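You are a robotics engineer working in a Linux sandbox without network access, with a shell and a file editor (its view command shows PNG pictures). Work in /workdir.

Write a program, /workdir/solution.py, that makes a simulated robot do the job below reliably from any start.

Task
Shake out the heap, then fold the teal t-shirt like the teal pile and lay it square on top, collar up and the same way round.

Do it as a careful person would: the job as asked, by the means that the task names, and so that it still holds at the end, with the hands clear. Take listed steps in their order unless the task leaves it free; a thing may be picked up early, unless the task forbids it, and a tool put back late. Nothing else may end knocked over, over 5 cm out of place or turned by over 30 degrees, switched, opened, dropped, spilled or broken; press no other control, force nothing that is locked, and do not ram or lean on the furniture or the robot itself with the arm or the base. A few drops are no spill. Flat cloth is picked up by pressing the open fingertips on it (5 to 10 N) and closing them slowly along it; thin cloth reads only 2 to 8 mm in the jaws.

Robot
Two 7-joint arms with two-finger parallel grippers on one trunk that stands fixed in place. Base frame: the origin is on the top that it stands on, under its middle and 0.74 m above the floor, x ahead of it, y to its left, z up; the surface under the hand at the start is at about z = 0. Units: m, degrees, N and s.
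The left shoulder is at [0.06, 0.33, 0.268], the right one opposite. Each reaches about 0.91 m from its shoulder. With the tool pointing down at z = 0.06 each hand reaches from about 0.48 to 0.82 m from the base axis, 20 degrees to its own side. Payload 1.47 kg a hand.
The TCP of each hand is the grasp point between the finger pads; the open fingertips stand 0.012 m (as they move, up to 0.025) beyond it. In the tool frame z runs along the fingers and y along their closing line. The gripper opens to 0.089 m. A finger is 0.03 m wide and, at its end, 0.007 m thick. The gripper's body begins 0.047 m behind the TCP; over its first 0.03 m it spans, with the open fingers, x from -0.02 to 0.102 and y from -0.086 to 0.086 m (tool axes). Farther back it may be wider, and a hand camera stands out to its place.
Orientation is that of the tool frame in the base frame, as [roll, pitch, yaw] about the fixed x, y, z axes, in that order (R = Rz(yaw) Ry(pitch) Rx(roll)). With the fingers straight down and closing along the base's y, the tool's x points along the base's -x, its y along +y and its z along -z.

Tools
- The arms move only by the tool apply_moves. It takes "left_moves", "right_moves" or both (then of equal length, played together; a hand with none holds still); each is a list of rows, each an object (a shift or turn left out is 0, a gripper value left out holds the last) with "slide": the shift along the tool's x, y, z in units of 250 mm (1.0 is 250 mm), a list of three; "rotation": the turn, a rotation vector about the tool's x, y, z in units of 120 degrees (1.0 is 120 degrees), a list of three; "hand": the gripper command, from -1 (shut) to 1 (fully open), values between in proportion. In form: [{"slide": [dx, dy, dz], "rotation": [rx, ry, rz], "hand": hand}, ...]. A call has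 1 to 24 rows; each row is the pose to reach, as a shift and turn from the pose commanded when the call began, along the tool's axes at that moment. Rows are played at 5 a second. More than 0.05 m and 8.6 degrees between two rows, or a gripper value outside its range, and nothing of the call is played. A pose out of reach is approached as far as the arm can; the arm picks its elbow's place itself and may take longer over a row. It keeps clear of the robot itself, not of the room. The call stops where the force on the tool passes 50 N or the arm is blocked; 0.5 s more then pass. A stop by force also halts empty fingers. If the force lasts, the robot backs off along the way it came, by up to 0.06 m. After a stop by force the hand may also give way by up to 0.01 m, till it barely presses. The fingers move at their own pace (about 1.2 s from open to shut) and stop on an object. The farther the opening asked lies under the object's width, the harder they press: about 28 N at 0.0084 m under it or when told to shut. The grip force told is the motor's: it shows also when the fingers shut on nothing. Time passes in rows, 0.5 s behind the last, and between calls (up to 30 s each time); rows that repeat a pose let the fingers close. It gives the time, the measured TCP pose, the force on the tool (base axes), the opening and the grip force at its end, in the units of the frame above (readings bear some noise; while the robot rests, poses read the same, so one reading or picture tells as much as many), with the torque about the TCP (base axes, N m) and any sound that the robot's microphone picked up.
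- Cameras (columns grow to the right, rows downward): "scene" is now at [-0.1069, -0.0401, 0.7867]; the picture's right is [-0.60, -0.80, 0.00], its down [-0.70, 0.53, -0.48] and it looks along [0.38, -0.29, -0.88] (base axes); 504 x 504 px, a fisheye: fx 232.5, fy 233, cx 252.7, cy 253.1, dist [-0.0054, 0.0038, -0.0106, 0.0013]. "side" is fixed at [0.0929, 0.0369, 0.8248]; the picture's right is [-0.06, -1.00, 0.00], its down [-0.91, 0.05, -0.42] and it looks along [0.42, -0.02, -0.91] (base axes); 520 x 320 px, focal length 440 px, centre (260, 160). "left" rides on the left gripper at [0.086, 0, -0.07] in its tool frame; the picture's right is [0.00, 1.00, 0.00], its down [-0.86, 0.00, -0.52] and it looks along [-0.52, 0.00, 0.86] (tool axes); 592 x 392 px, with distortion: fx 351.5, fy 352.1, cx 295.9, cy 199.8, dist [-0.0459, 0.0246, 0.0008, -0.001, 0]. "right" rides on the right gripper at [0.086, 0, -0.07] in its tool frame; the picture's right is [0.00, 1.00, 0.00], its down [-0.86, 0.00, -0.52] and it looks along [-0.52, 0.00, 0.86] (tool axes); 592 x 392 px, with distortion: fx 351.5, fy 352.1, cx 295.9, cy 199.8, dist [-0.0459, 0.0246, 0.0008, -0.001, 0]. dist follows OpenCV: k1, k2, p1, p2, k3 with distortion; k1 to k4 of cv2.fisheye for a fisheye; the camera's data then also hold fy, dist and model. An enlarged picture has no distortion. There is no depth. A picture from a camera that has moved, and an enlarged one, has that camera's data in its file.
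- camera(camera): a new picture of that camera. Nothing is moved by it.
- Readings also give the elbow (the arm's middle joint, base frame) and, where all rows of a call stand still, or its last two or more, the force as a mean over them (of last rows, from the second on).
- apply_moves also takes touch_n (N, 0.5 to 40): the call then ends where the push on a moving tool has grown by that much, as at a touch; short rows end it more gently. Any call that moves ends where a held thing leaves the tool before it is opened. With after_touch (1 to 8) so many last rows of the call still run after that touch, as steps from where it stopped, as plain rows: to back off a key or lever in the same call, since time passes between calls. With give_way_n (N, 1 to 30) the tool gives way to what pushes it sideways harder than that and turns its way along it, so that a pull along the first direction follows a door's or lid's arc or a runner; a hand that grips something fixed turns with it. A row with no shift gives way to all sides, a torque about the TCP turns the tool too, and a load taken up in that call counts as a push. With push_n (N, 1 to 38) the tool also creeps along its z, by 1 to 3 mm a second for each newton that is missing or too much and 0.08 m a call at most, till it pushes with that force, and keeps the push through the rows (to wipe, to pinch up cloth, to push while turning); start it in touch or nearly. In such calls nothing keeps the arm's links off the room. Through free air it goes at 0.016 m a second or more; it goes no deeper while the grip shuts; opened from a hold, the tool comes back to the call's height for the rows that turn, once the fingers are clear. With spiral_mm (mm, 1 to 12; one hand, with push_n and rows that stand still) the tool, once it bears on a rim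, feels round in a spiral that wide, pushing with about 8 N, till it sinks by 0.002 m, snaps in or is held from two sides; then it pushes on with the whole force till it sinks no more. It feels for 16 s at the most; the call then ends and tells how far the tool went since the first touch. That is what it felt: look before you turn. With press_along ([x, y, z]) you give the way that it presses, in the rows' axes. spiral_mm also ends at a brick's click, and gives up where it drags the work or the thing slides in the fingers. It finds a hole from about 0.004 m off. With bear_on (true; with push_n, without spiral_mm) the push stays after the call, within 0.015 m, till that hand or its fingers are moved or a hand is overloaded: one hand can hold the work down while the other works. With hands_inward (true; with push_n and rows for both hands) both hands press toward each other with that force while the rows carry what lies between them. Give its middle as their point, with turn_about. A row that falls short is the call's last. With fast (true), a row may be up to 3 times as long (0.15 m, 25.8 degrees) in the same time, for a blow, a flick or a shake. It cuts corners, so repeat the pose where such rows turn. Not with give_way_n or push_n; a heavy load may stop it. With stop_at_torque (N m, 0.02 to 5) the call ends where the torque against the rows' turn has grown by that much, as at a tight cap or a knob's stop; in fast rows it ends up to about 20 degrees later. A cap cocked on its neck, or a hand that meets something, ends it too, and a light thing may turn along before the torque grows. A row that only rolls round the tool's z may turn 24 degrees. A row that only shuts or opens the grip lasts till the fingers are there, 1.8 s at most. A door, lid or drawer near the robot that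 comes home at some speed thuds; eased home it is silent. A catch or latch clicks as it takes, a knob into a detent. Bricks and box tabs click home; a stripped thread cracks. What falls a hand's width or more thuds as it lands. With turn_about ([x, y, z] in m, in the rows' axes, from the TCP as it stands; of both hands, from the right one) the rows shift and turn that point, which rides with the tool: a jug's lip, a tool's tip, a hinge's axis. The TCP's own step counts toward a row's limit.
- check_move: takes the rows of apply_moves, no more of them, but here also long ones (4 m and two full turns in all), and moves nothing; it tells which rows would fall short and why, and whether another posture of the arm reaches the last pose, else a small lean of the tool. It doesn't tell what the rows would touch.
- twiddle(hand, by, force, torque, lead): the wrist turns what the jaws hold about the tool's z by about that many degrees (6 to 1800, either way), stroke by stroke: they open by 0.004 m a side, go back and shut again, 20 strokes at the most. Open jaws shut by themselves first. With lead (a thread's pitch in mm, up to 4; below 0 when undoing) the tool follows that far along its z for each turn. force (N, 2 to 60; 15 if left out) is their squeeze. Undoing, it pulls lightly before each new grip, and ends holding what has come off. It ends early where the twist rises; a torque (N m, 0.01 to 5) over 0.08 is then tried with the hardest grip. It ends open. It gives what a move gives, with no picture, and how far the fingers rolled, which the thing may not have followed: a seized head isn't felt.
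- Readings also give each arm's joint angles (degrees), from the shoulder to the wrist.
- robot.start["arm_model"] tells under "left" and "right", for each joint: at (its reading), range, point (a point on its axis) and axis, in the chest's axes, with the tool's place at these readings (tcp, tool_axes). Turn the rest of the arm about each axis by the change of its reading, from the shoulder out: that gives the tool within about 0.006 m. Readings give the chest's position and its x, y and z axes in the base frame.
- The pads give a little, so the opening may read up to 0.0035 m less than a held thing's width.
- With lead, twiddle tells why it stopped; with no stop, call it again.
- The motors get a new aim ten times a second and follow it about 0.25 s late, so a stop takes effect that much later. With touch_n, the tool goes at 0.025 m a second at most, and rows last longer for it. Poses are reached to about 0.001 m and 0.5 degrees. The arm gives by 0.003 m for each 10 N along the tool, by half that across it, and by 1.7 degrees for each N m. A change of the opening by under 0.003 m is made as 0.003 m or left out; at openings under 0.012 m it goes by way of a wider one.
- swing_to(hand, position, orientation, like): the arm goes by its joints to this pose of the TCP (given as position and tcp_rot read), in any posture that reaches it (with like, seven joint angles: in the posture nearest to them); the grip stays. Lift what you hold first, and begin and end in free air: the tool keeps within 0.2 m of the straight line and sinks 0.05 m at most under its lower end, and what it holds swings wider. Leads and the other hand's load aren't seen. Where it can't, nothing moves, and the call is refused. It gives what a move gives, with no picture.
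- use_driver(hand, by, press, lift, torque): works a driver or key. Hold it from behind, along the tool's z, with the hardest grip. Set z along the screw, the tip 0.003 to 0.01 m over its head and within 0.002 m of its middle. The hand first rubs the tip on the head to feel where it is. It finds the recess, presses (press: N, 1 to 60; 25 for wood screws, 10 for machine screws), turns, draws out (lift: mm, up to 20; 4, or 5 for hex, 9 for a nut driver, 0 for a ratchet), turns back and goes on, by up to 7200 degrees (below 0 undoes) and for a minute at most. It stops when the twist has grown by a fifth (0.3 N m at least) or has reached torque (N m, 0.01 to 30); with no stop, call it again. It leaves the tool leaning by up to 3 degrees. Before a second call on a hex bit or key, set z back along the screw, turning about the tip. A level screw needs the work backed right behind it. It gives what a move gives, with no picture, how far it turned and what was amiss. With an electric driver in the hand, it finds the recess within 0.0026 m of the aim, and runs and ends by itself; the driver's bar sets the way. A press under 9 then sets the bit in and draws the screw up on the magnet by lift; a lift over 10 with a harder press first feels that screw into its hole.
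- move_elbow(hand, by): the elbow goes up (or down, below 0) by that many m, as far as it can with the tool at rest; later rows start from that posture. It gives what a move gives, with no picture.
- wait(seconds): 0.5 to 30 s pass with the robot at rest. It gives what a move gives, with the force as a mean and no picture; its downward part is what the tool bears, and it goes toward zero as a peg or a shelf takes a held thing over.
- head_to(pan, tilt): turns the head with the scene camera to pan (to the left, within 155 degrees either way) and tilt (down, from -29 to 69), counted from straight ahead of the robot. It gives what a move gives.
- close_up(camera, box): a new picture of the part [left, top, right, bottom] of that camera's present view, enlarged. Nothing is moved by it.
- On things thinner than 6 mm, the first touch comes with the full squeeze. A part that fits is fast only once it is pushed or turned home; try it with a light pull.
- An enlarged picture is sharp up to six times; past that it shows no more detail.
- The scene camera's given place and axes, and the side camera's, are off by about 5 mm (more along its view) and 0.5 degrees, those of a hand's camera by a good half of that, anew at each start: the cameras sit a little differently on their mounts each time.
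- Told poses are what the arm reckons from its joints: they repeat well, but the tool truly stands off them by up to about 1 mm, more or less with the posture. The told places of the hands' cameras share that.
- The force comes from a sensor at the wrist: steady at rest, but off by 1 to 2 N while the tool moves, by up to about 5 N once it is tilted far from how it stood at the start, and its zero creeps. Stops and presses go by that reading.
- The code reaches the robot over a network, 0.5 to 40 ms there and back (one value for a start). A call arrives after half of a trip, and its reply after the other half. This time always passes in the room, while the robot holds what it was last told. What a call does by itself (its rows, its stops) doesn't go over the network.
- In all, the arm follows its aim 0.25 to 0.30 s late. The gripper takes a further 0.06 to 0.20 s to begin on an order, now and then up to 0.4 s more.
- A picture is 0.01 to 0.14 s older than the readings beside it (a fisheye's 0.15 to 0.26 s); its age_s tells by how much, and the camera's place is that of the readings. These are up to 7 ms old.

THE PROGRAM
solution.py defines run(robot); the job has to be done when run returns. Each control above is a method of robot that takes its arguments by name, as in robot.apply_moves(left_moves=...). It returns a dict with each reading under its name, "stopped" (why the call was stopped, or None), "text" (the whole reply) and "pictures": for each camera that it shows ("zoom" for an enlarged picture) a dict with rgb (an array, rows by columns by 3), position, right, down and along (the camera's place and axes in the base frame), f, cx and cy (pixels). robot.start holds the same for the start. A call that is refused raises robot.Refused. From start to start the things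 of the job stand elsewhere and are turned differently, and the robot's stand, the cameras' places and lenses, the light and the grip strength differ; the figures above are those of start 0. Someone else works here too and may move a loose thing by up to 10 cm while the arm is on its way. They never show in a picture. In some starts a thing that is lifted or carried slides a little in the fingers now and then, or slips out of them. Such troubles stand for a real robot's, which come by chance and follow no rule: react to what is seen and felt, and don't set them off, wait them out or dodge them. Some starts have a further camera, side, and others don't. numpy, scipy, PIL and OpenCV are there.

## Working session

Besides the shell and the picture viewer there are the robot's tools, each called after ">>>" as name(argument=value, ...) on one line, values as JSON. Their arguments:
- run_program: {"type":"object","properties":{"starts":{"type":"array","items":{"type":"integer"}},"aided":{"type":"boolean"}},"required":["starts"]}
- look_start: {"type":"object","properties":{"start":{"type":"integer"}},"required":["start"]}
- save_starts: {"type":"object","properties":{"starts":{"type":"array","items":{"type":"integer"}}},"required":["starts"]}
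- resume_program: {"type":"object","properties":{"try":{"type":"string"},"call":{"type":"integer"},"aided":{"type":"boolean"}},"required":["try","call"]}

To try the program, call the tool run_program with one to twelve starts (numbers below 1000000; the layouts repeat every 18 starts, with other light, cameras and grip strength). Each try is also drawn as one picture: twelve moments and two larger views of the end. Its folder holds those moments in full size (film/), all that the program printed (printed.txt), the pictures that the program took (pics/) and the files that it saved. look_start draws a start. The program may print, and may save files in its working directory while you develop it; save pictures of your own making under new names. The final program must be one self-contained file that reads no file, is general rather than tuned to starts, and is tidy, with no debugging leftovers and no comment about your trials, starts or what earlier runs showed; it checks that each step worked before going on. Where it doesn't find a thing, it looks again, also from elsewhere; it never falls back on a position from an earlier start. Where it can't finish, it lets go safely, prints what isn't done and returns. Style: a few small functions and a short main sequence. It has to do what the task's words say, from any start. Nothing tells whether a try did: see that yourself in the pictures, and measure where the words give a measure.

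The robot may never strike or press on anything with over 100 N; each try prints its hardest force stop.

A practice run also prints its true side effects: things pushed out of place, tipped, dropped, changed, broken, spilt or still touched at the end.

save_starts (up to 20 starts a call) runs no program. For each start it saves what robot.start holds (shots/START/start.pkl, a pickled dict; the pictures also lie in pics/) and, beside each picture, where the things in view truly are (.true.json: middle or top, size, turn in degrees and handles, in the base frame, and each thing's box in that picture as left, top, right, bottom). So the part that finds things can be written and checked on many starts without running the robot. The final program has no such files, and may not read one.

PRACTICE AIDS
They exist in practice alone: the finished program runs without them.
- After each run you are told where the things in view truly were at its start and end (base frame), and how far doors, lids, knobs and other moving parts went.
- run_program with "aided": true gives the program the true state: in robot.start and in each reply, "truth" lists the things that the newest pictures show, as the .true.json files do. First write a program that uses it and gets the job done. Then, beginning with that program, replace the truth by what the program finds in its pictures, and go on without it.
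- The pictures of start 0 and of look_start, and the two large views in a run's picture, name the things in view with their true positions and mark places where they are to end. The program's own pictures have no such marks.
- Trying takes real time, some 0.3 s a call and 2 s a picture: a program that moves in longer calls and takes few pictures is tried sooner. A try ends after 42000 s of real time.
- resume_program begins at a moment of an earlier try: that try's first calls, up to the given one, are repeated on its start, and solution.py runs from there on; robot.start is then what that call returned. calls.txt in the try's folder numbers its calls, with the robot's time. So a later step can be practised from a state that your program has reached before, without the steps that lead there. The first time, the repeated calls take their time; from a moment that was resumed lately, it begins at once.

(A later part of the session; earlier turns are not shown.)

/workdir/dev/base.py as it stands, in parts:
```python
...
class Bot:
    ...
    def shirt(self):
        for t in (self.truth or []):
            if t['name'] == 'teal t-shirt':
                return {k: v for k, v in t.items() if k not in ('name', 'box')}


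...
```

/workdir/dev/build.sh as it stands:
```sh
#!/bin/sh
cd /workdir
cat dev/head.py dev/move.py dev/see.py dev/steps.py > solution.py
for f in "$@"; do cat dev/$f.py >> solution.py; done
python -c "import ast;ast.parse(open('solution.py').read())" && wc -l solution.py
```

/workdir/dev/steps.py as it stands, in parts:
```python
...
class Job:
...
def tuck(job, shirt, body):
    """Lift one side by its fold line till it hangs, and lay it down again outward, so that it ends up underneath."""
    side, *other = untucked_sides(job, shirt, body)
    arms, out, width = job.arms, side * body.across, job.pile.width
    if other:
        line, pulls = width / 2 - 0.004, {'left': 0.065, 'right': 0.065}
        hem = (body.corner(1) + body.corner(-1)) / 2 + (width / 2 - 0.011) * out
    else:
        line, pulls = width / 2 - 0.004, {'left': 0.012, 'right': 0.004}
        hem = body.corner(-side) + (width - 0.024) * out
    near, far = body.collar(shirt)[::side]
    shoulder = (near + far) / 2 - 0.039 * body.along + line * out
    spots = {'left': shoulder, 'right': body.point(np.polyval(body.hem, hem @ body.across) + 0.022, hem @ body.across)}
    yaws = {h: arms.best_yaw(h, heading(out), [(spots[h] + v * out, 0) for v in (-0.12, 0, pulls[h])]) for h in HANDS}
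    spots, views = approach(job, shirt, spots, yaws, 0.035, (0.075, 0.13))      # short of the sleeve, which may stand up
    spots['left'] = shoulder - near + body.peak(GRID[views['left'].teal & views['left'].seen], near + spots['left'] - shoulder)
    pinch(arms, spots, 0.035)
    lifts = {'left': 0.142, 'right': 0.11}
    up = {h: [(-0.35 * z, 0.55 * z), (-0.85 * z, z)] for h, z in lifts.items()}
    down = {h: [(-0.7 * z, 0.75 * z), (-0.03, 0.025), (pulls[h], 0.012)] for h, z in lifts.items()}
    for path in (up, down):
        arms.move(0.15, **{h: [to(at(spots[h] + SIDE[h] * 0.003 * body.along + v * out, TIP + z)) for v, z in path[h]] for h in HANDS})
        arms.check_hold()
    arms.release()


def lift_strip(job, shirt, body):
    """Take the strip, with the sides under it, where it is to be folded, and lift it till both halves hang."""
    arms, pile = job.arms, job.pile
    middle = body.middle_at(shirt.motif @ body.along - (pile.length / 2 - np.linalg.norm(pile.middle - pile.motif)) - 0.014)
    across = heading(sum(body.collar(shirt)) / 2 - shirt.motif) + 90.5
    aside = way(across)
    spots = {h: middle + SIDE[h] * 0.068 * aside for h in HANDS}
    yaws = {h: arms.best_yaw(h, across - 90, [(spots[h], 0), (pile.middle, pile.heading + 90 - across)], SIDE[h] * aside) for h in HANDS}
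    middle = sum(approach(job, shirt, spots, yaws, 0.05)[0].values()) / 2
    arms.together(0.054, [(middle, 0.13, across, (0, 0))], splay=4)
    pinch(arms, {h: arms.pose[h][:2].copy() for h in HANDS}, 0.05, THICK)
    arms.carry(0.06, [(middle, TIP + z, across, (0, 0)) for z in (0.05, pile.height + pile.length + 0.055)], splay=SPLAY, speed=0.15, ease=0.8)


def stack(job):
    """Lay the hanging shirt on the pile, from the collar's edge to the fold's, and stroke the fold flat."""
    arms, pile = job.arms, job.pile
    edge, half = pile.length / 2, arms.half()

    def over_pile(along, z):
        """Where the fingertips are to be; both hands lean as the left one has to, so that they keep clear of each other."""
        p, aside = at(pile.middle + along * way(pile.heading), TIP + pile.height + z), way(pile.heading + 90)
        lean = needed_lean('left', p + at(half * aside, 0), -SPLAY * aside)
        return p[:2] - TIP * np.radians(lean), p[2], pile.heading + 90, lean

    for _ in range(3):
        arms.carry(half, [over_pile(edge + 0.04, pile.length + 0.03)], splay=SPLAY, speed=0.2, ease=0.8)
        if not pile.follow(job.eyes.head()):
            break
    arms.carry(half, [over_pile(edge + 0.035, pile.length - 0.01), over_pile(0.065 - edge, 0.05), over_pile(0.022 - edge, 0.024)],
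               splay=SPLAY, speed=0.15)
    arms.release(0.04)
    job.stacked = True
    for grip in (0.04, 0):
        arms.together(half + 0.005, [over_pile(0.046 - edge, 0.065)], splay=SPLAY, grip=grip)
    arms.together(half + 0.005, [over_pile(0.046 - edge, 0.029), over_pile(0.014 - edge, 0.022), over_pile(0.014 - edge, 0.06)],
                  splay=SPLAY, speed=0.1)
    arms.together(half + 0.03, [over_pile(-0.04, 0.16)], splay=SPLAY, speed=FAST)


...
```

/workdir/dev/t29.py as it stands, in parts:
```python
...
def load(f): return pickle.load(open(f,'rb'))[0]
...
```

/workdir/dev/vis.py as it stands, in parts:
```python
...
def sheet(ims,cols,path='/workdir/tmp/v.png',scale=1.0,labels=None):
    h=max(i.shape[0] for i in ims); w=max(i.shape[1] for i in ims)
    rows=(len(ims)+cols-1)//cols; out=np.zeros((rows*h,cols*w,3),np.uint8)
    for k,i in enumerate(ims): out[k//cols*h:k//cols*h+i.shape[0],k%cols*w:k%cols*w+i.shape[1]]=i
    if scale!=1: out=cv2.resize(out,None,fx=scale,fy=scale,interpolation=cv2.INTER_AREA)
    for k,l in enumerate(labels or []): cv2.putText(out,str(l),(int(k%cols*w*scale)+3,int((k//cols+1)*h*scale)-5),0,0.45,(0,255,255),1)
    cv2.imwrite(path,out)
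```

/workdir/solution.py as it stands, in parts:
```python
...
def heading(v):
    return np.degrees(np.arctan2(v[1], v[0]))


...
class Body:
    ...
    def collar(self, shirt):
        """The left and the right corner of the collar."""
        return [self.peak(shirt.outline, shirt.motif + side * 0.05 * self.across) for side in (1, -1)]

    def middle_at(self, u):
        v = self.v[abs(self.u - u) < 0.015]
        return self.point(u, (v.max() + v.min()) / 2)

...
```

```bash
cd /workdir && python dev/t31.py 029 030 031 | tail -32; python dev/t28.py 031 && cp tmp/v.png tmp/v28.png; python dev/t29.py 031; for d in runs/031_*; do echo $d; sed -n '/== lift_strip/,/== stack_faults/p' $d/log.txt | cut -c1-220 | head -16; done
```

```text
030_start400014    -2.3   -0.1   -1.5   +1.7   +2.6   +0.4   -0.5   +0.0   -7.9 0.93
030_start400017    +7.2   +2.8   -1.2   +2.8   +0.6   -1.7   -0.5   -3.2  -10.0 0.90
030_start52025     +6.1   +2.1   -0.2   +0.4   +1.3   +2.1   -0.5   -0.1   -8.1 0.92
030_start90001     +4.5   +3.1   -6.2   +2.1   +2.5   +0.2   -0.5   -2.6   -5.6 0.91
030_start90008     +5.1   +0.6   +2.1   +2.3   +1.7   +1.0   -0.5   -2.1   -4.6 0.97
030_start90013    +10.8   +0.5   +8.6   +0.4   +0.5   +1.5   -0.5   -0.3   -8.6 0.86
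031_start0         +6.8   +1.5   +1.9   +1.2   +2.2   +0.7   -0.5   -1.1   -9.6 0.94
031_start1         -7.5   -1.7   -3.9   +1.8   +1.3   +0.1   -0.5   -1.3   -8.1 0.93
031_start15        -7.9   -0.3   -7.2   +2.3   +2.9   -0.7   -0.5   -1.6   -8.5 0.89
031_start3        -22.4   -4.4   -9.5   +5.8   -1.6   -2.7   -0.5   -3.2   -9.8 0.93
031_start6         -5.9   -2.6   +0.1   +2.1   +2.2   +1.4   -0.5   -0.6   -9.6 0.87
031_start8         -6.1   -0.4   -7.6   +0.9   +0.9   +1.0   -0.5   -2.7  -10.7 0.89
['off', 'turn', 'poff', 'skew', 'peaks', 'hem', 'colprint', 'lowaxis', 'shear', 'aspect']
[ 3.5  1.  -0.2  1.3  1.4  0.4 -0.1 -0.5 -7.4  0.9]
[9.1 2.1 4.7 1.2 1.1 1.5 0.9 1.7 2.  0. ]
[[ 1.    0.86  0.78 -0.49  0.28  0.4   0.22  0.3   0.22  0.07]
 [ 0.86  1.    0.36 -0.33  0.38  0.43  0.31  0.11  0.21 -0.02]]
8.8 ['skew', 'hem'] [-3.03  1.5   6.86]
8.9 ['skew'] [-3.74  8.45]
9.0 ['skew', 'hem', 'aspect'] [ -3.14   1.48  33.1  -23.15]
9.1 ['skew', 'peaks', 'colprint'] [-2.93  1.99  2.67  4.96]
9.1 ['skew', 'hem', 'shear'] [-2.7   1.63  0.4   9.31]
9.1 ['skew', 'aspect'] [ -3.84  34.81 -23.13]
9.1 ['skew', 'colprint'] [-3.6   1.71  8.48]
9.1 ['hem', 'shear'] [ 2.5   1.07 10.4 ]
8.9 ['skew'] [-3.74  8.45]
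9.8 ['peaks'] [2.29 0.38]
9.2 ['hem'] [2.43 2.48]
9.6 ['colprint'] [2.25 3.83]
9.6 ['lowaxis'] [1.62 4.41]
9.4 ['shear'] [ 0.98 10.86]
9.7 ['aspect'] [ 19.01 -13.77]
031_start0        one +76 +74 | strip sh +85/-81 mid +83/-80 fold +82/-76 gap 108 hem +84/-78 | final sh +92/-90 mid +89/-89 fold +83/-81 gap 96 off +119 +7 turn +1.5
031_start1        one +78 +75 | strip sh +85/-85 mid +85/-80 fold +86/-77 gap 105 hem +92/-76 | final sh +98/-88 mid +97/-91 fold +86/-84 gap 99 off +117 -7 turn -1.7
031_start15       one +78 +77 | strip sh +85/-83 mid +86/-79 fold +88/-74 gap 106 hem +92/-68 | final sh +96/-84 mid +100/-85 fold +86/-78 gap 94 off +122 -8 turn -0.3
031_start3        one +77 +80 | strip sh +84/-88 mid +87/-81 fold +92/-69 gap 102 hem +101/-54 | final sh +104/-83 mid +99/-83 fold +91/-75 gap 91 off +117 -22 turn -4.4
031_start6        one +69 +72 | strip sh +72/-84 mid +75/-82 fold +76/-75 gap 100 hem +81/-80 | final sh +85/-88 mid +88/-89 fold +78/-84 gap 91 off +123 -6 turn -2.6
031_start8        one +80 +75 | strip sh +85/-80 mid +83/-77 fold +81/-75 gap 102 hem +89/-71 | final sh +101/-81 mid +105/-80 fold +83/-78 gap 93 off +121 -6 turn -0.4
[76, 75, 83, -83, 83, -80, 84, -74, 104, 90, -71, 96, -86, 96, -86, 85, -80, 94, 120, -7, -1]
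[4, 2, 5, 3, 4, 2, 5, 2, 3, 6, 9, 6, 3, 6, 4, 4, 3, 3, 2, 8, 2]
pile itself sh +88/-88 mid +86/-89 fold +80/-84 gap 91 off 105
031_start0 u +122/-115 v far +97/-85 near +85/-79 box 234x182 turn +3.4 fill 0.89 print +4 +2
031_start1 u +119/-111 v far +92/-96 near +84/-86 box 230x188 turn +0.0 fill 0.90 print +5 -4
031_start15 u +125/-109 v far +93/-93 near +79/-85 box 234x185 turn -0.7 fill 0.89 print +6 -7
031_start3 u +122/-111 v far +86/-101 near +82/-84 box 229x187 turn -3.4 fill 0.89 print +4 -10
031_start6 u +125/-111 v far +86/-92 near +82/-81 box 236x178 turn +0.3 fill 0.90 print +7 +0
031_start8 u +124/-112 v far +100/-87 near +77/-83 box 234x187 turn +1.1 fill 0.87 print +6 -8
runs/031_start0
== lift_strip
 #77 swing t=141.1 real=2776 | [0.36, 0.17, 0.27] w=0.0304 F=[0, 0, 0] [22, -27, 5, 136, 2, 71, 147] | [0.33, -0.54, 0.3] w=0.0296 F=[0, 0, 0] [-16, -28, -18, 130, -9, 77, -61] 
 #78 swing t=144.1 real=2783 | [0.36, 0.17, 0.27] w=0.0304 F=[0, 0, 0] [22, -27, 5, 136, 2, 71, 147] | [0.4, -0.4, 0.27] w=0.0296 F=[0, 0, 0] [-13, -25, 1, 134, 0, 71, 46] 
 #79 apply fast t=146.4 real=2789 | [0.384, -0.093, 0.171] w=0.0504 F=[0, 0, 0] [45, 15, 8, 108, -2, 58, 175] | [0.457, -0.21, 0.17] w=0.0497 F=[0, 0, 0] [-3, -7, 20, 134, 3, 52, 73] 
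   offset [-0.02, -0.002] agreement 0.97 spot [0.385, -0.093]
   offset [-0.021, -0.004] agreement 0.88 spot [0.456, -0.209]
 #82 apply t=147.7 real=2794 | [0.372, -0.108, 0.13] w=0.0504 F=[0, 0, 0] [56, 16, -1, 114, 1, 46, 175] | [0.428, -0.202, 0.13] w=0.0497 F=[0, 0, 0] [-2, -6, 20, 141, 8, 47, 70] 
 #83 apply fast t=148.6 real=2797 | [0.371, -0.109, 0.069] w=0.0504 F=[0, 0, 0] [56, 23, -1, 116, 1, 37, 175] | [0.427, -0.199, 0.069] w=0.0497 F=[0, 0, 0] [-2, 2, 20, 144, 6, 35, 71] 
 #84 apply t=149.8 real=2808 | [0.371, -0.109, 0.038] w=0.0504 F=[0, 0, 0] [59, 27, -4, 116, 5, 33, 173] | [0.428, -0.2, 0.038] w=0.0497 F=[0, 0, 0] [-2, 8, 19, 145, 2, 29, 74] 
 #85 apply push_n t=153.3 real=2914 | [0.374, -0.11, 0.03] w=0.0068 F=[0, 0, 7] [59, 28, -5, 116, 4, 31, 173] | [0.429, -0.2, 0.03] w=0.0064 F=[0, 0, 6] [-1, 9, 19, 145, 2, 26, 74] 
 #86 apply t=156.7 real=3028 | [0.368, -0.103, 0.325] w=0.0064 F=[1, -2, -1] [63, 6, -9, 96, 1, 73, 175] | [0.429, -0.204, 0.326] w=0.0064 F=[-1, 2, 0] [-4, -16, 16, 116, 10, 82, 69] 
== stack
 #87 apply t=159.5 real=3113 | [0.464, 0.194, 0.304] w=0.0060 F=[-1, -2, 0] [50, -12, -32, 115, 0, 75, 90] | [0.426, 0.082, 0.306] w=0.0060 F=[1, 2, 0] [11, 12, 41, 94, -6, 71, 162] 
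 #89 apply t=162.5 real=3203 | [0.25, 0.271, 0.086] w=0.0060 F=[0, -3, 1] [34, -43, -28, 174, -17, 53, 95] | [0.212, 0.158, 0.087] w=0.0060 F=[2, 3, 0] [77, 16, -6, 124, 12, 34, 172] 
 #90 apply t=163.5 real=3232 | [0.25, 0.271, 0.125] w=0.0400 F=[0, 0, -1] [35, -50, -26, 170, -15, 64, 97] | [0.208, 0.156, 0.124] w=0.0400 F=[0, 0, 0] [76, 11, -6, 123, 12, 41, 172] 
 #91 apply t=164.3 real=3241 | [0.273, 0.268, 0.128] w=0.0400 F=[0, 0, 0] [34, -50, -27, 171, -17, 58, 96] | [0.23, 0.145, 0.127] w=0.0400 F=[1, 0, 0] [94, 11, -24, 124, 8, 40, 175] 
runs/031_start1
== lift_strip
 #77 swing t=134.1 real=2651 | [0.36, 0.17, 0.271] w=0.0304 F=[0, 0, 0] [22, -27, 5, 136, 2, 71, 146] | [0.331, -0.539, 0.301] w=0.0304 F=[0, 0, 0] [-13, -29, -20, 130, -10, 77, -59] 
 #78 swing t=137.0 real=2660 | [0.36, 0.17, 0.27] w=0.0304 F=[0, 0, 0] [22, -27, 5, 136, 2, 71, 146] | [0.4, -0.4, 0.27] w=0.0304 F=[0, 0, 0] [-13, -25, 1, 134, 0, 71, 47] 
 #79 apply fast t=138.3 real=2664 | [0.377, 0.003, 0.169] w=0.0505 F=[0, 0, 0] [26, 2, 20, 125, -1, 54, 167] | [0.447, -0.113, 0.172] w=0.0505 F=[0, 0, 0] [1, -1, 28, 128, 1, 53, 88] 
   offset [-0.014, 0.0] agreement 0.96 spot [0.377, 0.003]
   offset [-0.01, 0.0] agreement 0.88 spot [0.447, -0.114]
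 #82 apply t=139.4 real=2669 | [0.372, -0.009, 0.13] w=0.0505 F=[0, 0, 0] [27, 4, 20, 131, 0, 42, 168] | [0.427, -0.104, 0.13] w=0.0505 F=[0, 0, 0] [2, 1, 28, 134, 5, 45, 86] 
 #83 apply fast t=140.6 real=2672 | [0.372, -0.01, 0.069] w=0.0505 F=[0, 0, 0] [28, 12, 19, 134, -6, 31, 172] | [0.427, -0.102, 0.069] w=0.0505 F=[0, 0, 0] [3, 10, 28, 136, -1, 36, 90] 
 #84 apply t=141.6 real=2680 | [0.372, -0.01, 0.039] w=0.0505 F=[0, 0, 0] [29, 16, 17, 134, -8, 27, 174] | [0.428, -0.102, 0.038] w=0.0505 F=[0, 0, 0] [4, 14, 26, 137, -4, 30, 91] 
 #85 apply push_n t=145.1 real=2778 | [0.374, -0.012, 0.029] w=0.0069 F=[0, 1, 8] [30, 18, 16, 133, -10, 26, 175] | [0.429, -0.101, 0.03] w=0.0069 F=[-1, -1, 8] [5, 16, 25, 137, -6, 29, 94] 
 #86 apply t=148.5 real=2865 | [0.369, -0.003, 0.326] w=0.0069 F=[2, -2, 0] [28, -10, 16, 112, 5, 72, 164] | [0.431, -0.107, 0.326] w=0.0063 F=[-1, 2, -1] [0, -9, 25, 110, 10, 80, 82] 
== stack
 #87 apply t=151.5 real=2952 | [0.468, 0.335, 0.306] w=0.0063 F=[0, -1, 0] [14, -14, -16, 119, 2, 75, 88] | [0.469, 0.214, 0.306] w=0.0063 F=[-1, 2, 0] [39, 44, 29, 46, -17, 86, 149] 
 #89 apply t=154.7 real=3067 | [0.241, 0.333, 0.086] w=0.0063 F=[1, -2, 0] [7, -41, -17, 174, -7, 56, 89] | [0.241, 0.213, 0.086] w=0.0063 F=[0, 2, 0] [34, 35, 39, 104, -13, 47, 166] 
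 #90 apply t=155.8 real=3102 | [0.24, 0.334, 0.126] w=0.0396 F=[0, 0, 0] [6, -47, -15, 170, -6, 67, 90] | [0.24, 0.213, 0.126] w=0.0396 F=[0, 0, 0] [33, 31, 40, 103, -10, 51, 165] 
 #91 apply t=156.9 real=3109 | [0.26, 0.339, 0.127] w=0.0396 F=[0, 0, 0] [5, -55, -16, 174, -8, 61, 90] | [0.26, 0.21, 0.126] w=0.0396 F=[0, 0, 0] [37, 27, 36, 106, -18, 48, 170] 
runs/031_start15
== lift_strip
 #76 swing t=134.8 real=2596 | [0.36, 0.17, 0.27] w=0.0299 F=[0, 0, 0] [22, -27, 6, 136, 3, 71, 145] | [0.33, -0.54, 0.301] w=0.0295 F=[0, 0, 0] [-16, -28, -18, 130, -9, 77, -59] 
 #77 swing t=137.6 real=2606 | [0.36, 0.17, 0.27] w=0.0299 F=[0, 0, 0] [22, -27, 6, 136, 3, 71, 145] | [0.4, -0.4, 0.27] w=0.0295 F=[0, 0, 0] [-12, -25, 0, 134, 0, 71, 49] 
 #78 apply fast t=139.8 real=2612 | [0.388, -0.09, 0.169] w=0.0500 F=[0, 0, 0] [35, 16, 18, 107, -6, 58, 176] | [0.457, -0.21, 0.17] w=0.0497 F=[0, 0, 0] [-3, -7, 19, 134, 2, 52, 75] 
   offset [-0.012, 0.002] agreement 0.97 spot [0.389, -0.09]
   offset [-0.019, 0.003] agreement 0.89 spot [0.456, -0.209]
 #81 apply t=140.8 real=2618 | [0.381, -0.1, 0.131] w=0.0500 F=[0, 0, 0] [41, 17, 13, 114, -4, 46, 176] | [0.433, -0.194, 0.129] w=0.0497 F=[0, 0, 0] [-1, -5, 20, 140, 8, 46, 73] 
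 #82 apply fast t=141.8 real=2621 | [0.38, -0.101, 0.069] w=0.0500 F=[0, 0, 0] [45, 23, 8, 117, -5, 37, 176] | [0.434, -0.194, 0.07] w=0.0497 F=[0, 0, 0] [-1, 3, 20, 143, 5, 35, 75] 
 #83 apply t=142.8 real=2628 | [0.381, -0.1, 0.04] w=0.0500 F=[0, 0, 0] [45, 26, 8, 117, -5, 33, 176] | [0.433, -0.195, 0.039] w=0.0497 F=[0, 0, 0] [-1, 8, 19, 144, 2, 29, 77] 
 #84 apply push_n t=146.1 real=2717 | [0.382, -0.103, 0.029] w=0.0068 F=[-1, 0, 8] [47, 28, 6, 117, -4, 31, 176] | [0.436, -0.193, 0.029] w=0.0065 F=[0, 0, 8] [0, 11, 19, 143, 1, 27, 77] 
 #85 apply t=149.5 real=2804 | [0.378, -0.095, 0.326] w=0.0065 F=[1, -1, 0] [53, 6, 0, 96, 1, 74, 172] | [0.435, -0.2, 0.326] w=0.0065 F=[-1, 1, 0] [-3, -15, 16, 116, 10, 81, 71] 
== stack
 #86 apply t=152.5 real=2884 | [0.491, 0.216, 0.303] w=0.0065 F=[0, -2, 0] [34, -8, -20, 114, 3, 72, 107] | [0.5, 0.096, 0.306] w=0.0061 F=[0, 2, 0] [21, 27, 30, 72, -9, 80, 135] 
 #88 apply t=155.5 real=2984 | [0.261, 0.199, 0.087] w=0.0065 F=[1, -1, 0] [38, -36, -11, 174, -2, 40, 124] | [0.269, 0.081, 0.085] w=0.0061 F=[0, 1, 0] [22, 11, 39, 135, -4, 32, 151] 
 #89 apply t=156.6 real=3021 | [0.261, 0.201, 0.125] w=0.0396 F=[1, 0, 0] [38, -44, -11, 171, -3, 51, 125] | [0.269, 0.08, 0.126] w=0.0400 F=[0, 0, 0] [20, 4, 41, 133, 3, 39, 145] 
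 #90 apply t=157.4 real=3029 | [0.285, 0.207, 0.128] w=0.0396 F=[0, 0, 1] [36, -40, -13, 169, -4, 48, 122] | [0.293, 0.077, 0.126] w=0.0400 F=[0, 0, 0] [20, 6, 39, 131, -1, 40, 146] 
runs/031_start3
== lift_strip
 #75 swing t=134.4 real=2555 | [0.36, 0.17, 0.27] w=0.0300 F=[0, 0, 0] [22, -27, 6, 136, 3, 71, 146] | [0.328, -0.54, 0.3] w=0.0297 F=[0, 0, 0] [-15, -29, -18, 131, -9, 77, -58] 
 #76 swing t=137.2 real=2565 | [0.36, 0.17, 0.27] w=0.0300 F=[0, 0, 0] [22, -27, 6, 136, 3, 71, 146] | [0.4, -0.4, 0.27] w=0.0297 F=[0, -1, 0] [-12, -25, 1, 134, 0, 71, 48] 
 #77 apply fast t=138.9 real=2570 | [0.391, -0.089, 0.169] w=0.0501 F=[0, 0, 0] [38, 16, 15, 107, -5, 58, 176] | [0.462, -0.206, 0.171] w=0.0496 F=[0, 0, 0] [-3, -6, 20, 133, 2, 52, 75] 
   offset [-0.021, 0.0] agreement 0.97 spot [0.392, -0.089]
   offset [-0.025, 0.002] agreement 0.87 spot [0.461, -0.206]
 #80 apply t=140.0 real=2576 | [0.377, -0.099, 0.13] w=0.0501 F=[0, 0, 0] [46, 16, 8, 115, -2, 45, 176] | [0.431, -0.194, 0.13] w=0.0496 F=[0, -1, 0] [-1, -6, 20, 140, 8, 46, 72] 
 #81 apply fast t=140.9 real=2579 | [0.376, -0.101, 0.069] w=0.0501 F=[0, 0, 0] [50, 22, 4, 117, -2, 37, 176] | [0.43, -0.193, 0.07] w=0.0496 F=[0, -1, 0] [-1, 3, 20, 143, 5, 35, 74] 
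 #82 apply t=142.1 real=2592 | [0.376, -0.1, 0.039] w=0.0501 F=[0, 0, 0] [50, 26, 4, 118, -2, 33, 176] | [0.431, -0.194, 0.039] w=0.0496 F=[0, 0, 0] [-1, 8, 19, 144, 3, 29, 76] 
 #83 apply push_n t=146.1 real=2709 | [0.378, -0.104, 0.03] w=0.0064 F=[-1, 0, 8] [50, 28, 4, 117, -2, 31, 176] | [0.432, -0.191, 0.028] w=0.0045 F=[0, 0, 8] [0, 10, 19, 144, 0, 27, 77] 
 #84 apply t=147.6 real=2755 | [0.378, -0.104, 0.03] w=0.0064 F=[-1, 1, 8] [50, 28, 4, 117, -2, 31, 176] | [0.429, -0.194, 0.035] w=0.0596 F=[0, 0, 0] [-1, 9, 19, 144, 2, 29, 76] 
 #85 apply push_n t=154.4 real=2983 | [0.378, -0.104, 0.03] w=0.0064 F=[-1, 0, 8] [50, 28, 4, 117, -2, 31, 176] | [0.433, -0.192, 0.028] w=0.0064 F=[1, 0, 8] [0, 10, 19, 144, 1, 27, 76] 
 #86 apply t=157.8 real=3085 | [0.374, -0.093, 0.327] w=0.0064 F=[1, 0, 0] [56, 5, -3, 97, 1, 73, 173] | [0.434, -0.198, 0.327] w=0.0059 F=[0, 0, 0] [-3, -15, 16, 116, 10, 82, 71] 
== stack
 #87 apply t=161.4 real=3170 | [0.466, 0.209, 0.306] w=0.0059 F=[0, 0, 0] [42, -12, -26, 116, 1, 75, 94] | [0.44, 0.091, 0.306] w=0.0053 F=[0, 0, 0] [16, 16, 37, 89, -7, 73, 156] 
 #89 apply t=164.4 real=3257 | [0.243, 0.26, 0.086] w=0.0059 F=[1, 0, 0] [33, -41, -22, 174, -11, 53, 102] | [0.217, 0.142, 0.087] w=0.0048 F=[1, 0, 0] [37, 16, 32, 128, 1, 32, 170] 
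runs/031_start6
== lift_strip
 #77 swing t=129.6 real=2604 | [0.36, 0.17, 0.27] w=0.0300 F=[0, 0, 0] [22, -27, 5, 136, 2, 71, 143] | [0.33, -0.54, 0.3] w=0.0296 F=[0, 0, 0] [-17, -28, -17, 131, -8, 77, -59] 
 #78 swing t=132.5 real=2613 | [0.36, 0.17, 0.27] w=0.0300 F=[0, 0, 0] [22, -27, 5, 136, 2, 71, 143] | [0.4, -0.4, 0.27] w=0.0296 F=[0, 0, 0] [-13, -25, 1, 134, 0, 71, 50] 
 #79 apply fast t=133.9 real=2618 | [0.333, -0.034, 0.17] w=0.0500 F=[0, 0, 0] [29, 1, 24, 126, -1, 53, 171] | [0.398, -0.153, 0.17] w=0.0496 F=[0, 0, 0] [0, -14, 27, 140, 8, 53, 84] 
   offset [-0.01, -0.006] agreement 0.97 spot [0.334, -0.033]
   offset [-0.01, -0.003] agreement 0.93 spot [0.397, -0.154]
 #82 apply t=134.9 real=2623 | [0.331, -0.049, 0.131] w=0.0500 F=[0, 0, 0] [30, 5, 25, 130, -2, 42, 174] | [0.38, -0.147, 0.131] w=0.0496 F=[0, 0, 0] [2, -12, 26, 146, 13, 46, 80] 
 #83 apply fast t=136.0 real=2627 | [0.33, -0.05, 0.068] w=0.0496 F=[0, 0, 0] [39, 12, 15, 133, -5, 31, 175] | [0.38, -0.146, 0.068] w=0.0496 F=[0, 0, 0] [1, -2, 28, 149, 9, 33, 83] 
 #84 apply t=137.1 real=2636 | [0.331, -0.051, 0.04] w=0.0500 F=[0, 0, 0] [45, 16, 9, 133, -5, 28, 176] | [0.381, -0.146, 0.039] w=0.0496 F=[0, 0, 0] [0, 4, 28, 150, 5, 27, 86] 
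 #85 apply push_n t=143.8 real=2834 | [0.331, -0.054, 0.03] w=0.0068 F=[-1, 0, 8] [45, 18, 9, 133, -5, 25, 176] | [0.382, -0.144, 0.029] w=0.0068 F=[1, 0, 8] [1, 6, 27, 150, 2, 24, 88] 
 #86 apply t=147.2 real=2941 | [0.328, -0.044, 0.325] w=0.0064 F=[1, -1, 0] [42, -8, 11, 112, 3, 71, 170] | [0.384, -0.152, 0.327] w=0.0068 F=[0, 1, 0] [-1, -22, 21, 121, 14, 82, 79] 
== stack
 #87 apply t=150.4 real=3033 | [0.418, 0.335, 0.303] w=0.0064 F=[0, -1, 0] [29, -28, -27, 129, -7, 75, 112] | [0.45, 0.219, 0.305] w=0.0068 F=[0, 0, 0] [37, 44, 34, 48, -19, 86, 136] 
 #89 apply t=153.7 real=3139 | [0.204, 0.267, 0.085] w=0.0064 F=[1, -1, 1] [30, -39, -13, 173, -5, 62, 130] | [0.236, 0.153, 0.085] w=0.0064 F=[0, 1, 0] [12, 30, 53, 122, 3, 37, 132] 
 #90 apply t=154.6 real=3167 | [0.203, 0.268, 0.124] w=0.0396 F=[0, 0, 0] [31, -46, -13, 170, -5, 73, 131] | [0.237, 0.153, 0.125] w=0.0396 F=[0, 0, 0] [9, 25, 56, 120, 6, 43, 132] 
 #91 apply t=156.4 real=3172 | [0.222, 0.281, 0.125] w=0.0392 F=[0, 0, 0] [25, -56, -16, 174, -9, 69, 127] | [0.256, 0.156, 0.125] w=0.0396 F=[0, 0, 0] [17, 23, 49, 117, -4, 44, 140] 
runs/031_start8
== lift_strip
 #76 swing t=131.9 real=2642 | [0.36, 0.17, 0.27] w=0.0304 F=[0, 0, 0] [22, -27, 5, 136, 3, 71, 146] | [0.33, -0.54, 0.3] w=0.0300 F=[0, 0, 0] [-15, -29, -18, 131, -9, 77, -61] 
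 #77 swing t=134.8 real=2651 | [0.36, 0.17, 0.27] w=0.0304 F=[0, 0, 0] [22, -27, 5, 136, 3, 71, 146] | [0.4, -0.4, 0.27] w=0.0300 F=[0, 0, 1] [-12, -25, 0, 134, 0, 71, 48] 
 #78 apply fast t=136.2 real=2656 | [0.385, -0.079, 0.17] w=0.0504 F=[0, 0, 0] [36, 14, 17, 110, -5, 57, 176] | [0.456, -0.195, 0.171] w=0.0500 F=[0, 0, 1] [-2, -6, 20, 134, 3, 52, 76] 
   offset [-0.016, -0.007] agreement 0.96 spot [0.386, -0.078]
   offset [-0.02, -0.005] agreement 0.90 spot [0.455, -0.196]
 #81 apply t=137.3 real=2661 | [0.376, -0.096, 0.131] w=0.0504 F=[0, 0, 0] [46, 15, 7, 116, -2, 45, 175] | [0.429, -0.19, 0.13] w=0.0500 F=[1, 0, 1] [-1, -6, 20, 140, 8, 46, 72] 
 #82 apply fast t=138.3 real=2665 | [0.374, -0.097, 0.068] w=0.0504 F=[0, 0, 0] [47, 22, 7, 118, -3, 36, 176] | [0.43, -0.19, 0.069] w=0.0500 F=[1, 0, 1] [-1, 3, 20, 143, 5, 35, 74] 
 #83 apply t=139.3 real=2673 | [0.375, -0.097, 0.04] w=0.0504 F=[0, 0, 0] [50, 25, 4, 118, -2, 32, 175] | [0.429, -0.19, 0.039] w=0.0500 F=[0, 0, 1] [0, 8, 19, 144, 2, 30, 77] 
 #84 apply push_n t=142.9 real=2769 | [0.377, -0.1, 0.029] w=0.0063 F=[0, 0, 8] [50, 27, 3, 118, -2, 31, 175] | [0.432, -0.189, 0.029] w=0.0063 F=[0, -1, 9] [0, 10, 19, 144, 1, 27, 78] 
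 #85 apply t=146.3 real=2855 | [0.371, -0.092, 0.324] w=0.0063 F=[1, -2, 0] [57, 4, -3, 98, 1, 73, 173] | [0.431, -0.196, 0.325] w=0.0063 F=[-1, 2, 0] [-3, -16, 17, 117, 10, 81, 70] 
== stack
 #86 apply t=149.5 real=2952 | [0.415, 0.281, 0.303] w=0.0063 F=[1, -3, 0] [41, -31, -29, 130, -10, 73, 130] | [0.462, 0.17, 0.304] w=0.0063 F=[0, 2, 0] [31, 37, 32, 58, -13, 86, 125] 
 #88 apply t=152.8 real=3071 | [0.206, 0.187, 0.085] w=0.0063 F=[2, -2, 1] [50, -38, -10, 174, -4, 50, 158] | [0.251, 0.077, 0.085] w=0.0063 F=[0, 2, 1] [13, 10, 47, 138, 18, 30, 111] 
 #89 apply t=154.3 real=3121 | [0.204, 0.189, 0.123] w=0.0403 F=[0, 0, 0] [50, -46, -9, 170, -5, 61, 158] | [0.251, 0.077, 0.123] w=0.0403 F=[1, 0, 1] [11, 3, 48, 136, 24, 38, 108] 
 #90 apply t=155.3 real=3125 | [0.224, 0.205, 0.124] w=0.0403 F=[0, 0, 0] [45, -53, -12, 174, -8, 58, 154] | [0.272, 0.085, 0.125] w=0.0403 F=[1, 0, 1] [14, 7, 46, 131, 6, 40, 123] 
```

View /workdir/tmp/v.png

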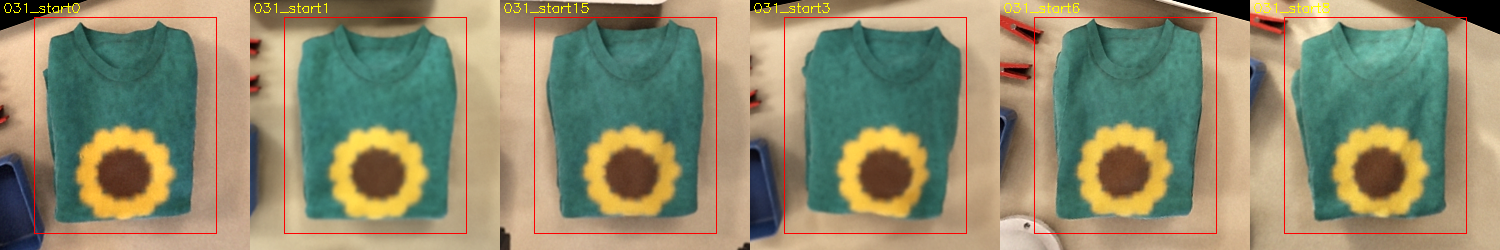

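View /workdir/tmp/v28.png

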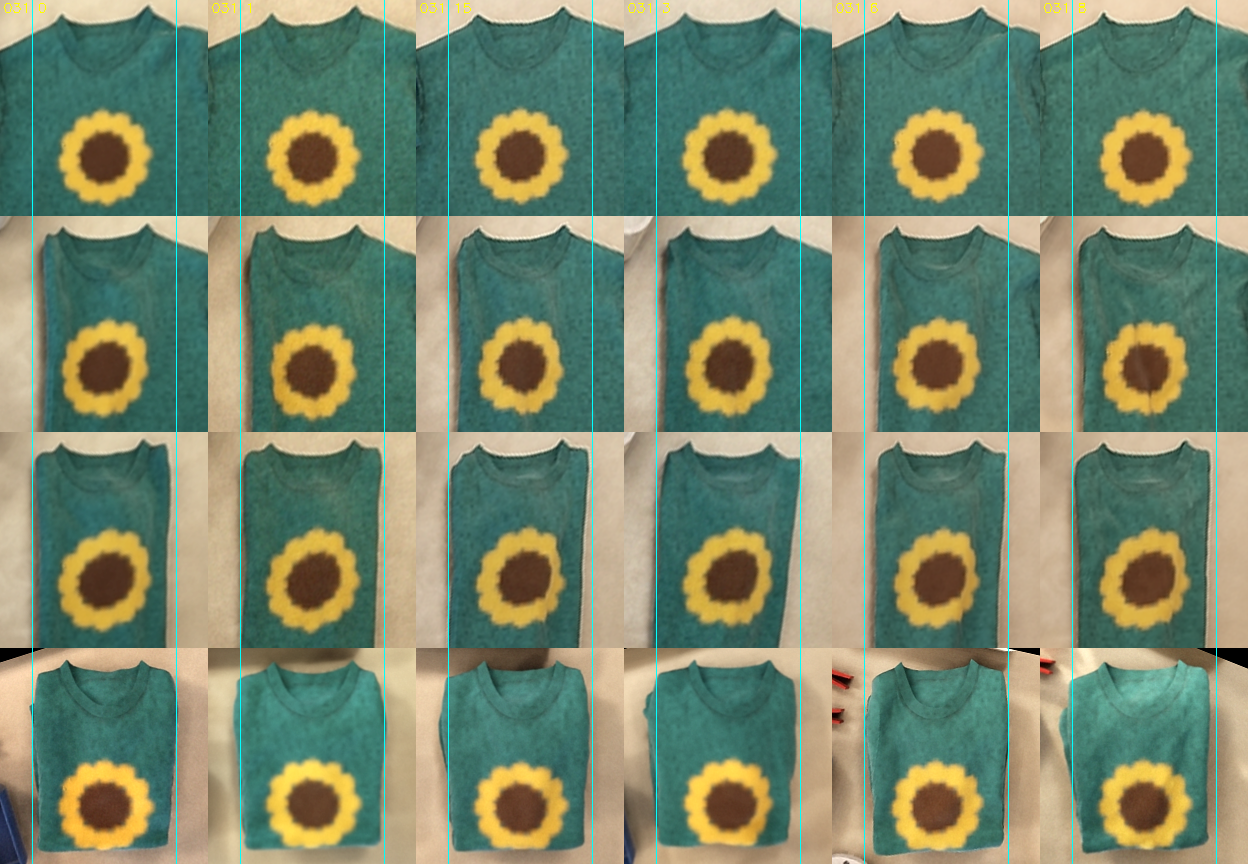

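```bash
cd /workdir && grep -h -e '^END' -e '^PILE' runs/031_*/log.txt | cut -c1-420; grep -c Trying runs/031_*/log.txt; python - <<'E'
import glob,pickle,cv2,numpy as np,sys
sys.path.insert(0,'dev'); import vis
ims=[];l=[]
for d in sorted(glob.glob('runs/031_*/')):
    for f in sorted(glob.glob(d+'*peek*.pkl')):
        p=pickle.load(open(f,'rb'))[0]; ims.append(p['rgb'][:260,40:552,::-1].copy()); l.append(d[5:-1])
vis.sheet(ims,3,labels=l)
E
```

```text
PILE [0.307, 0.186] [-19.654, 0.214, 0.178, 0.038, 0.887] head error [0.008, -0.008, 0.0] neck [0.645, -0.074] left 0.068 {'name': 'folded teal t-shirt', 'centre': [0.304, 0.184, 0.031], 'size': [0.189, 0.229, 0.021], 'yaw': -110.0, 'tilt': 0, 'foot_top_z': [0.021, 0.042]}
END neck [0.11, 0.003, 0.041] corners [[0.11, -0.079, 0.052], [0.105, 0.088, 0.058], [-0.105, 0.082, 0.07], [-0.104, -0.078, 0.051]] own [[0.078, 0.045, 0.043], [0.063, -0.007, 0.055], [0.045, -0.03, 0.063], [0.042, 0.008, 0.047]] 0.078
PILE [0.321, 0.274] [-0.0, 0.214, 0.176, 0.038, 0.894] head error [0.004, 0.0, 0.0] neck [0.645, 0.02] left 0.178 {'name': 'folded teal t-shirt', 'centre': [0.319, 0.274, 0.031], 'size': [0.189, 0.229, 0.021], 'yaw': -91.0, 'tilt': 0, 'foot_top_z': [0.021, 0.042]}
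END neck [0.106, -0.008, 0.043] corners [[-0.109, -0.082, 0.061], [0.105, -0.087, 0.048], [0.099, 0.088, 0.058], [-0.107, 0.082, 0.059]] own [[0.069, 0.041, 0.05], [0.045, -0.037, 0.063], [0.037, -0.017, 0.053], [0.047, 0.03, 0.056]] 0.081
PILE [0.349, 0.146] [3.652, 0.213, 0.176, 0.038, 0.885] head error [0.009, 0.008, 0.0] neck [0.645, -0.08] left 0.054 {'name': 'folded teal t-shirt', 'centre': [0.347, 0.146, 0.031], 'size': [0.189, 0.229, 0.021], 'yaw': -87.0, 'tilt': 0, 'foot_top_z': [0.021, 0.042]}
END neck [0.112, -0.009, 0.041] corners [[-0.103, -0.084, 0.058], [0.113, -0.083, 0.055], [0.106, 0.086, 0.058], [-0.106, 0.078, 0.055]] own [[0.074, 0.047, 0.046], [0.066, -0.034, 0.05], [0.041, -0.033, 0.063], [0.061, 0.011, 0.044]] 0.084
PILE [0.31, 0.183] [-12.804, 0.214, 0.176, 0.038, 0.889] head error [0.003, -0.001, 0.0] neck [0.645, -0.079] left 0.061 {'name': 'folded teal t-shirt', 'centre': [0.306, 0.182, 0.031], 'size': [0.189, 0.229, 0.021], 'yaw': -103.0, 'tilt': 0, 'foot_top_z': [0.021, 0.042]}
END neck [0.112, -0.023, 0.04] corners [[0.09, -0.109, 0.035], [0.111, 0.068, 0.059], [-0.101, 0.084, 0.056], [-0.117, -0.082, 0.054]] own [[0.075, 0.052, 0.046], [0.047, -0.027, 0.047], [0.059, -0.003, 0.052], [0.052, 0.025, 0.055]] 0.084
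PILE [0.294, 0.237] [15.781, 0.214, 0.179, 0.036, 0.89] head error [0.016, 0.008, 0.0] neck [0.594, -0.022] left 0.138 {'name': 'folded teal t-shirt', 'centre': [0.293, 0.237, 0.031], 'size': [0.189, 0.229, 0.021], 'yaw': -76.0, 'tilt': 0, 'foot_top_z': [0.021, 0.042]}
END neck [0.116, -0.004, 0.038] corners [[-0.11, -0.073, 0.053], [0.112, -0.086, 0.055], [0.111, 0.073, 0.063], [-0.101, 0.083, 0.059]] own [[0.075, 0.044, 0.046], [0.065, -0.046, 0.048], [0.068, -0.016, 0.053], [0.042, 0.011, 0.053]] 0.08
PILE [0.303, 0.169] [22.249, 0.214, 0.178, 0.035, 0.898] head error [0.012, 0.004, 0.0] neck [0.645, -0.072] left 0.078 {'name': 'folded teal t-shirt', 'centre': [0.302, 0.167, 0.031], 'size': [0.189, 0.229, 0.021], 'yaw': -69.0, 'tilt': 0, 'foot_top_z': [0.021, 0.042]}
END neck [0.114, -0.006, 0.041] corners [[-0.107, -0.086, 0.047], [0.111, -0.086, 0.049], [0.099, 0.089, 0.053], [-0.112, 0.07, 0.059]] own [[0.077, 0.058, 0.045], [0.067, -0.024, 0.063], [0.037, -0.037, 0.06], [0.039, 0.003, 0.047]] 0.079
runs/031_start0/log.txt:0
runs/031_start1/log.txt:0
runs/031_start15/log.txt:0
runs/031_start3/log.txt:0
runs/031_start6/log.txt:0
runs/031_start8/log.txt:0
```

View /workdir/tmp/v.png

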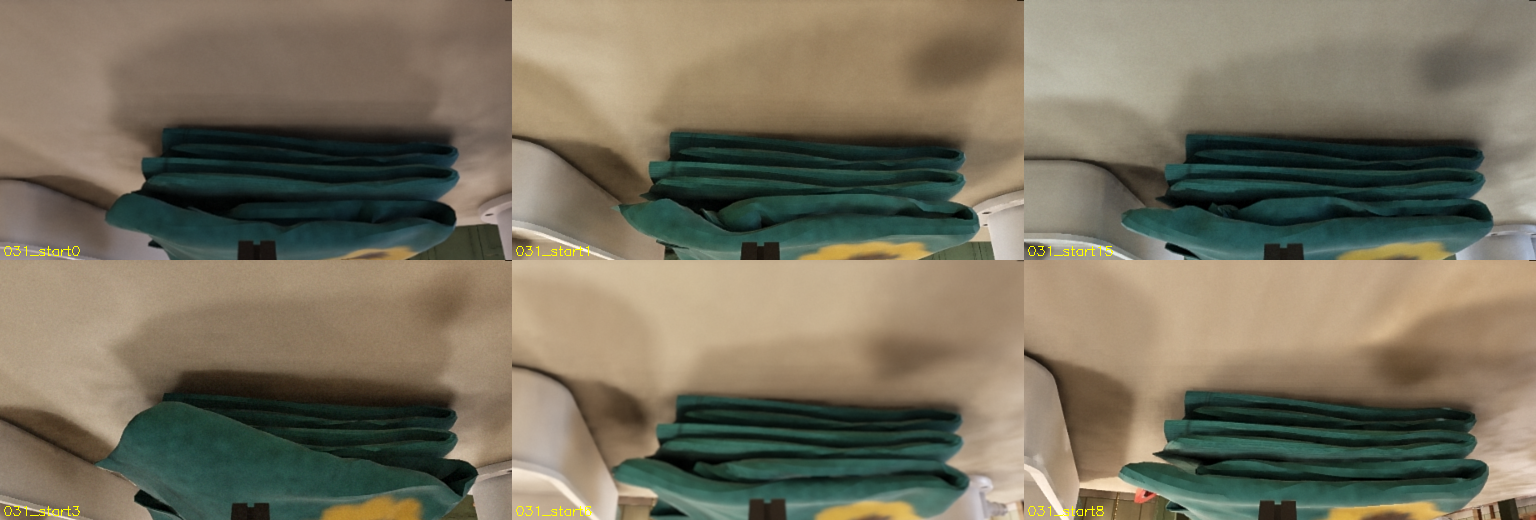

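```bash
cd /workdir && cp dev/steps.py tmp/steps_031.py && python - <<'E'
s=open('dev/steps.py').read()
def rep(a,b):
    global s
    assert s.count(a)==1,(a,s.count(a)); s=s.replace(a,b)
rep("np.linalg.norm(pile.middle - pile.motif)) - 0.014)","np.linalg.norm(pile.middle - pile.motif)) - 0.009)")
rep("across = heading(sum(body.collar(shirt)) / 2 - shirt.motif) + 90.5","across = heading(body.middle_at(body.u.max() - 0.05) - middle) + 90.5")
rep("""    if other:
        line, pulls = width / 2 - 0.004, {'left': 0.065, 'right': 0.065}
""","""    if other:
        pulls = {'left': 0.065, 'right': 0.065}
""")
rep("line, pulls = width / 2 - 0.004, {'left': 0.012, 'right': 0.004}","pulls = {'left': 0.012, 'right': 0.004}")
rep("- 0.039 * body.along + line * out","- 0.039 * body.along + (width / 2 - 0.003) * out")
rep("over_pile(0.065 - edge, 0.05), over_pile(0.022 - edge, 0.024)]","over_pile(0.063 - edge, 0.05), over_pile(0.02 - edge, 0.024)]")
s=s.replace("0.046 - edge","0.044 - edge").replace("0.014 - edge","0.012 - edge")
open('dev/steps.py','w').write(s)
E
diff tmp/steps_031.py dev/steps.py; dev/build.sh var wrap && timeout 500 python dev/smoke.py 2>&1 | tail -8; dev/build.sh && cp solution.py tmp/solution_032.py && tail -3 solution.py
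```

```text
246c246
<         line, pulls = width / 2 - 0.004, {'left': 0.065, 'right': 0.065}
---
>         pulls = {'left': 0.065, 'right': 0.065}
249c249
<         line, pulls = width / 2 - 0.004, {'left': 0.012, 'right': 0.004}
---
>         pulls = {'left': 0.012, 'right': 0.004}
252c252
<     shoulder = (near + far) / 2 - 0.039 * body.along + line * out
---
>     shoulder = (near + far) / 2 - 0.039 * body.along + (width / 2 - 0.003) * out
270,271c270,271
<     middle = body.middle_at(shirt.motif @ body.along - (pile.length / 2 - np.linalg.norm(pile.middle - pile.motif)) - 0.014)
<     across = heading(sum(body.collar(shirt)) / 2 - shirt.motif) + 90.5
---
>     middle = body.middle_at(shirt.motif @ body.along - (pile.length / 2 - np.linalg.norm(pile.middle - pile.motif)) - 0.009)
>     across = heading(body.middle_at(body.u.max() - 0.05) - middle) + 90.5
296c296
<     arms.carry(half, [over_pile(edge + 0.035, pile.length - 0.01), over_pile(0.065 - edge, 0.05), over_pile(0.022 - edge, 0.024)],
---
>     arms.carry(half, [over_pile(edge + 0.035, pile.length - 0.01), over_pile(0.063 - edge, 0.05), over_pile(0.02 - edge, 0.024)],
301,302c301,302
<         arms.together(half + 0.005, [over_pile(0.046 - edge, 0.065)], splay=SPLAY, grip=grip)
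<     arms.together(half + 0.005, [over_pile(0.046 - edge, 0.029), over_pile(0.014 - edge, 0.022), over_pile(0.014 - edge, 0.06)],
---
>         arms.together(half + 0.005, [over_pile(0.044 - edge, 0.065)], splay=SPLAY, grip=grip)
>     arms.together(half + 0.005, [over_pile(0.044 - edge, 0.029), over_pile(0.012 - edge, 0.022), over_pile(0.012 - edge, 0.06)],
927 solution.py

159.09999999999997 106
The shirt lies folded on the pile.
END neck [0.206, -0.3, 0.005] corners [[0.187, -0.319, 0.002], [0.292, -0.123, 0.004], [0.237, -0.104, 0.004], [0.105, -0.285, 0.008]] own [[0.188, -0.137, 0.001], [0.212, -0.205, 0.001], [0.124, -0.283, 0.001], [0.272, -0.143, 0.001]] 0.111
The shirt lies folded on the pile.
END neck [0.206, -0.3, 0.005] corners [[0.187, -0.319, 0.002], [0.292, -0.123, 0.004], [0.237, -0.104, 0.004], [0.105, -0.285, 0.008]] own [[0.188, -0.137, 0.001], [0.212, -0.205, 0.001], [0.124, -0.283, 0.001], [0.272, -0.143, 0.001]] 0.111

162.25000000000003 107
788 solution.py
            let_go(arms)
    stacked = job and job.stacked
    print('Not done: how the shirt lies on the pile could not be checked.' if stacked else 'Not done: the shirt is not folded and stacked.')
```

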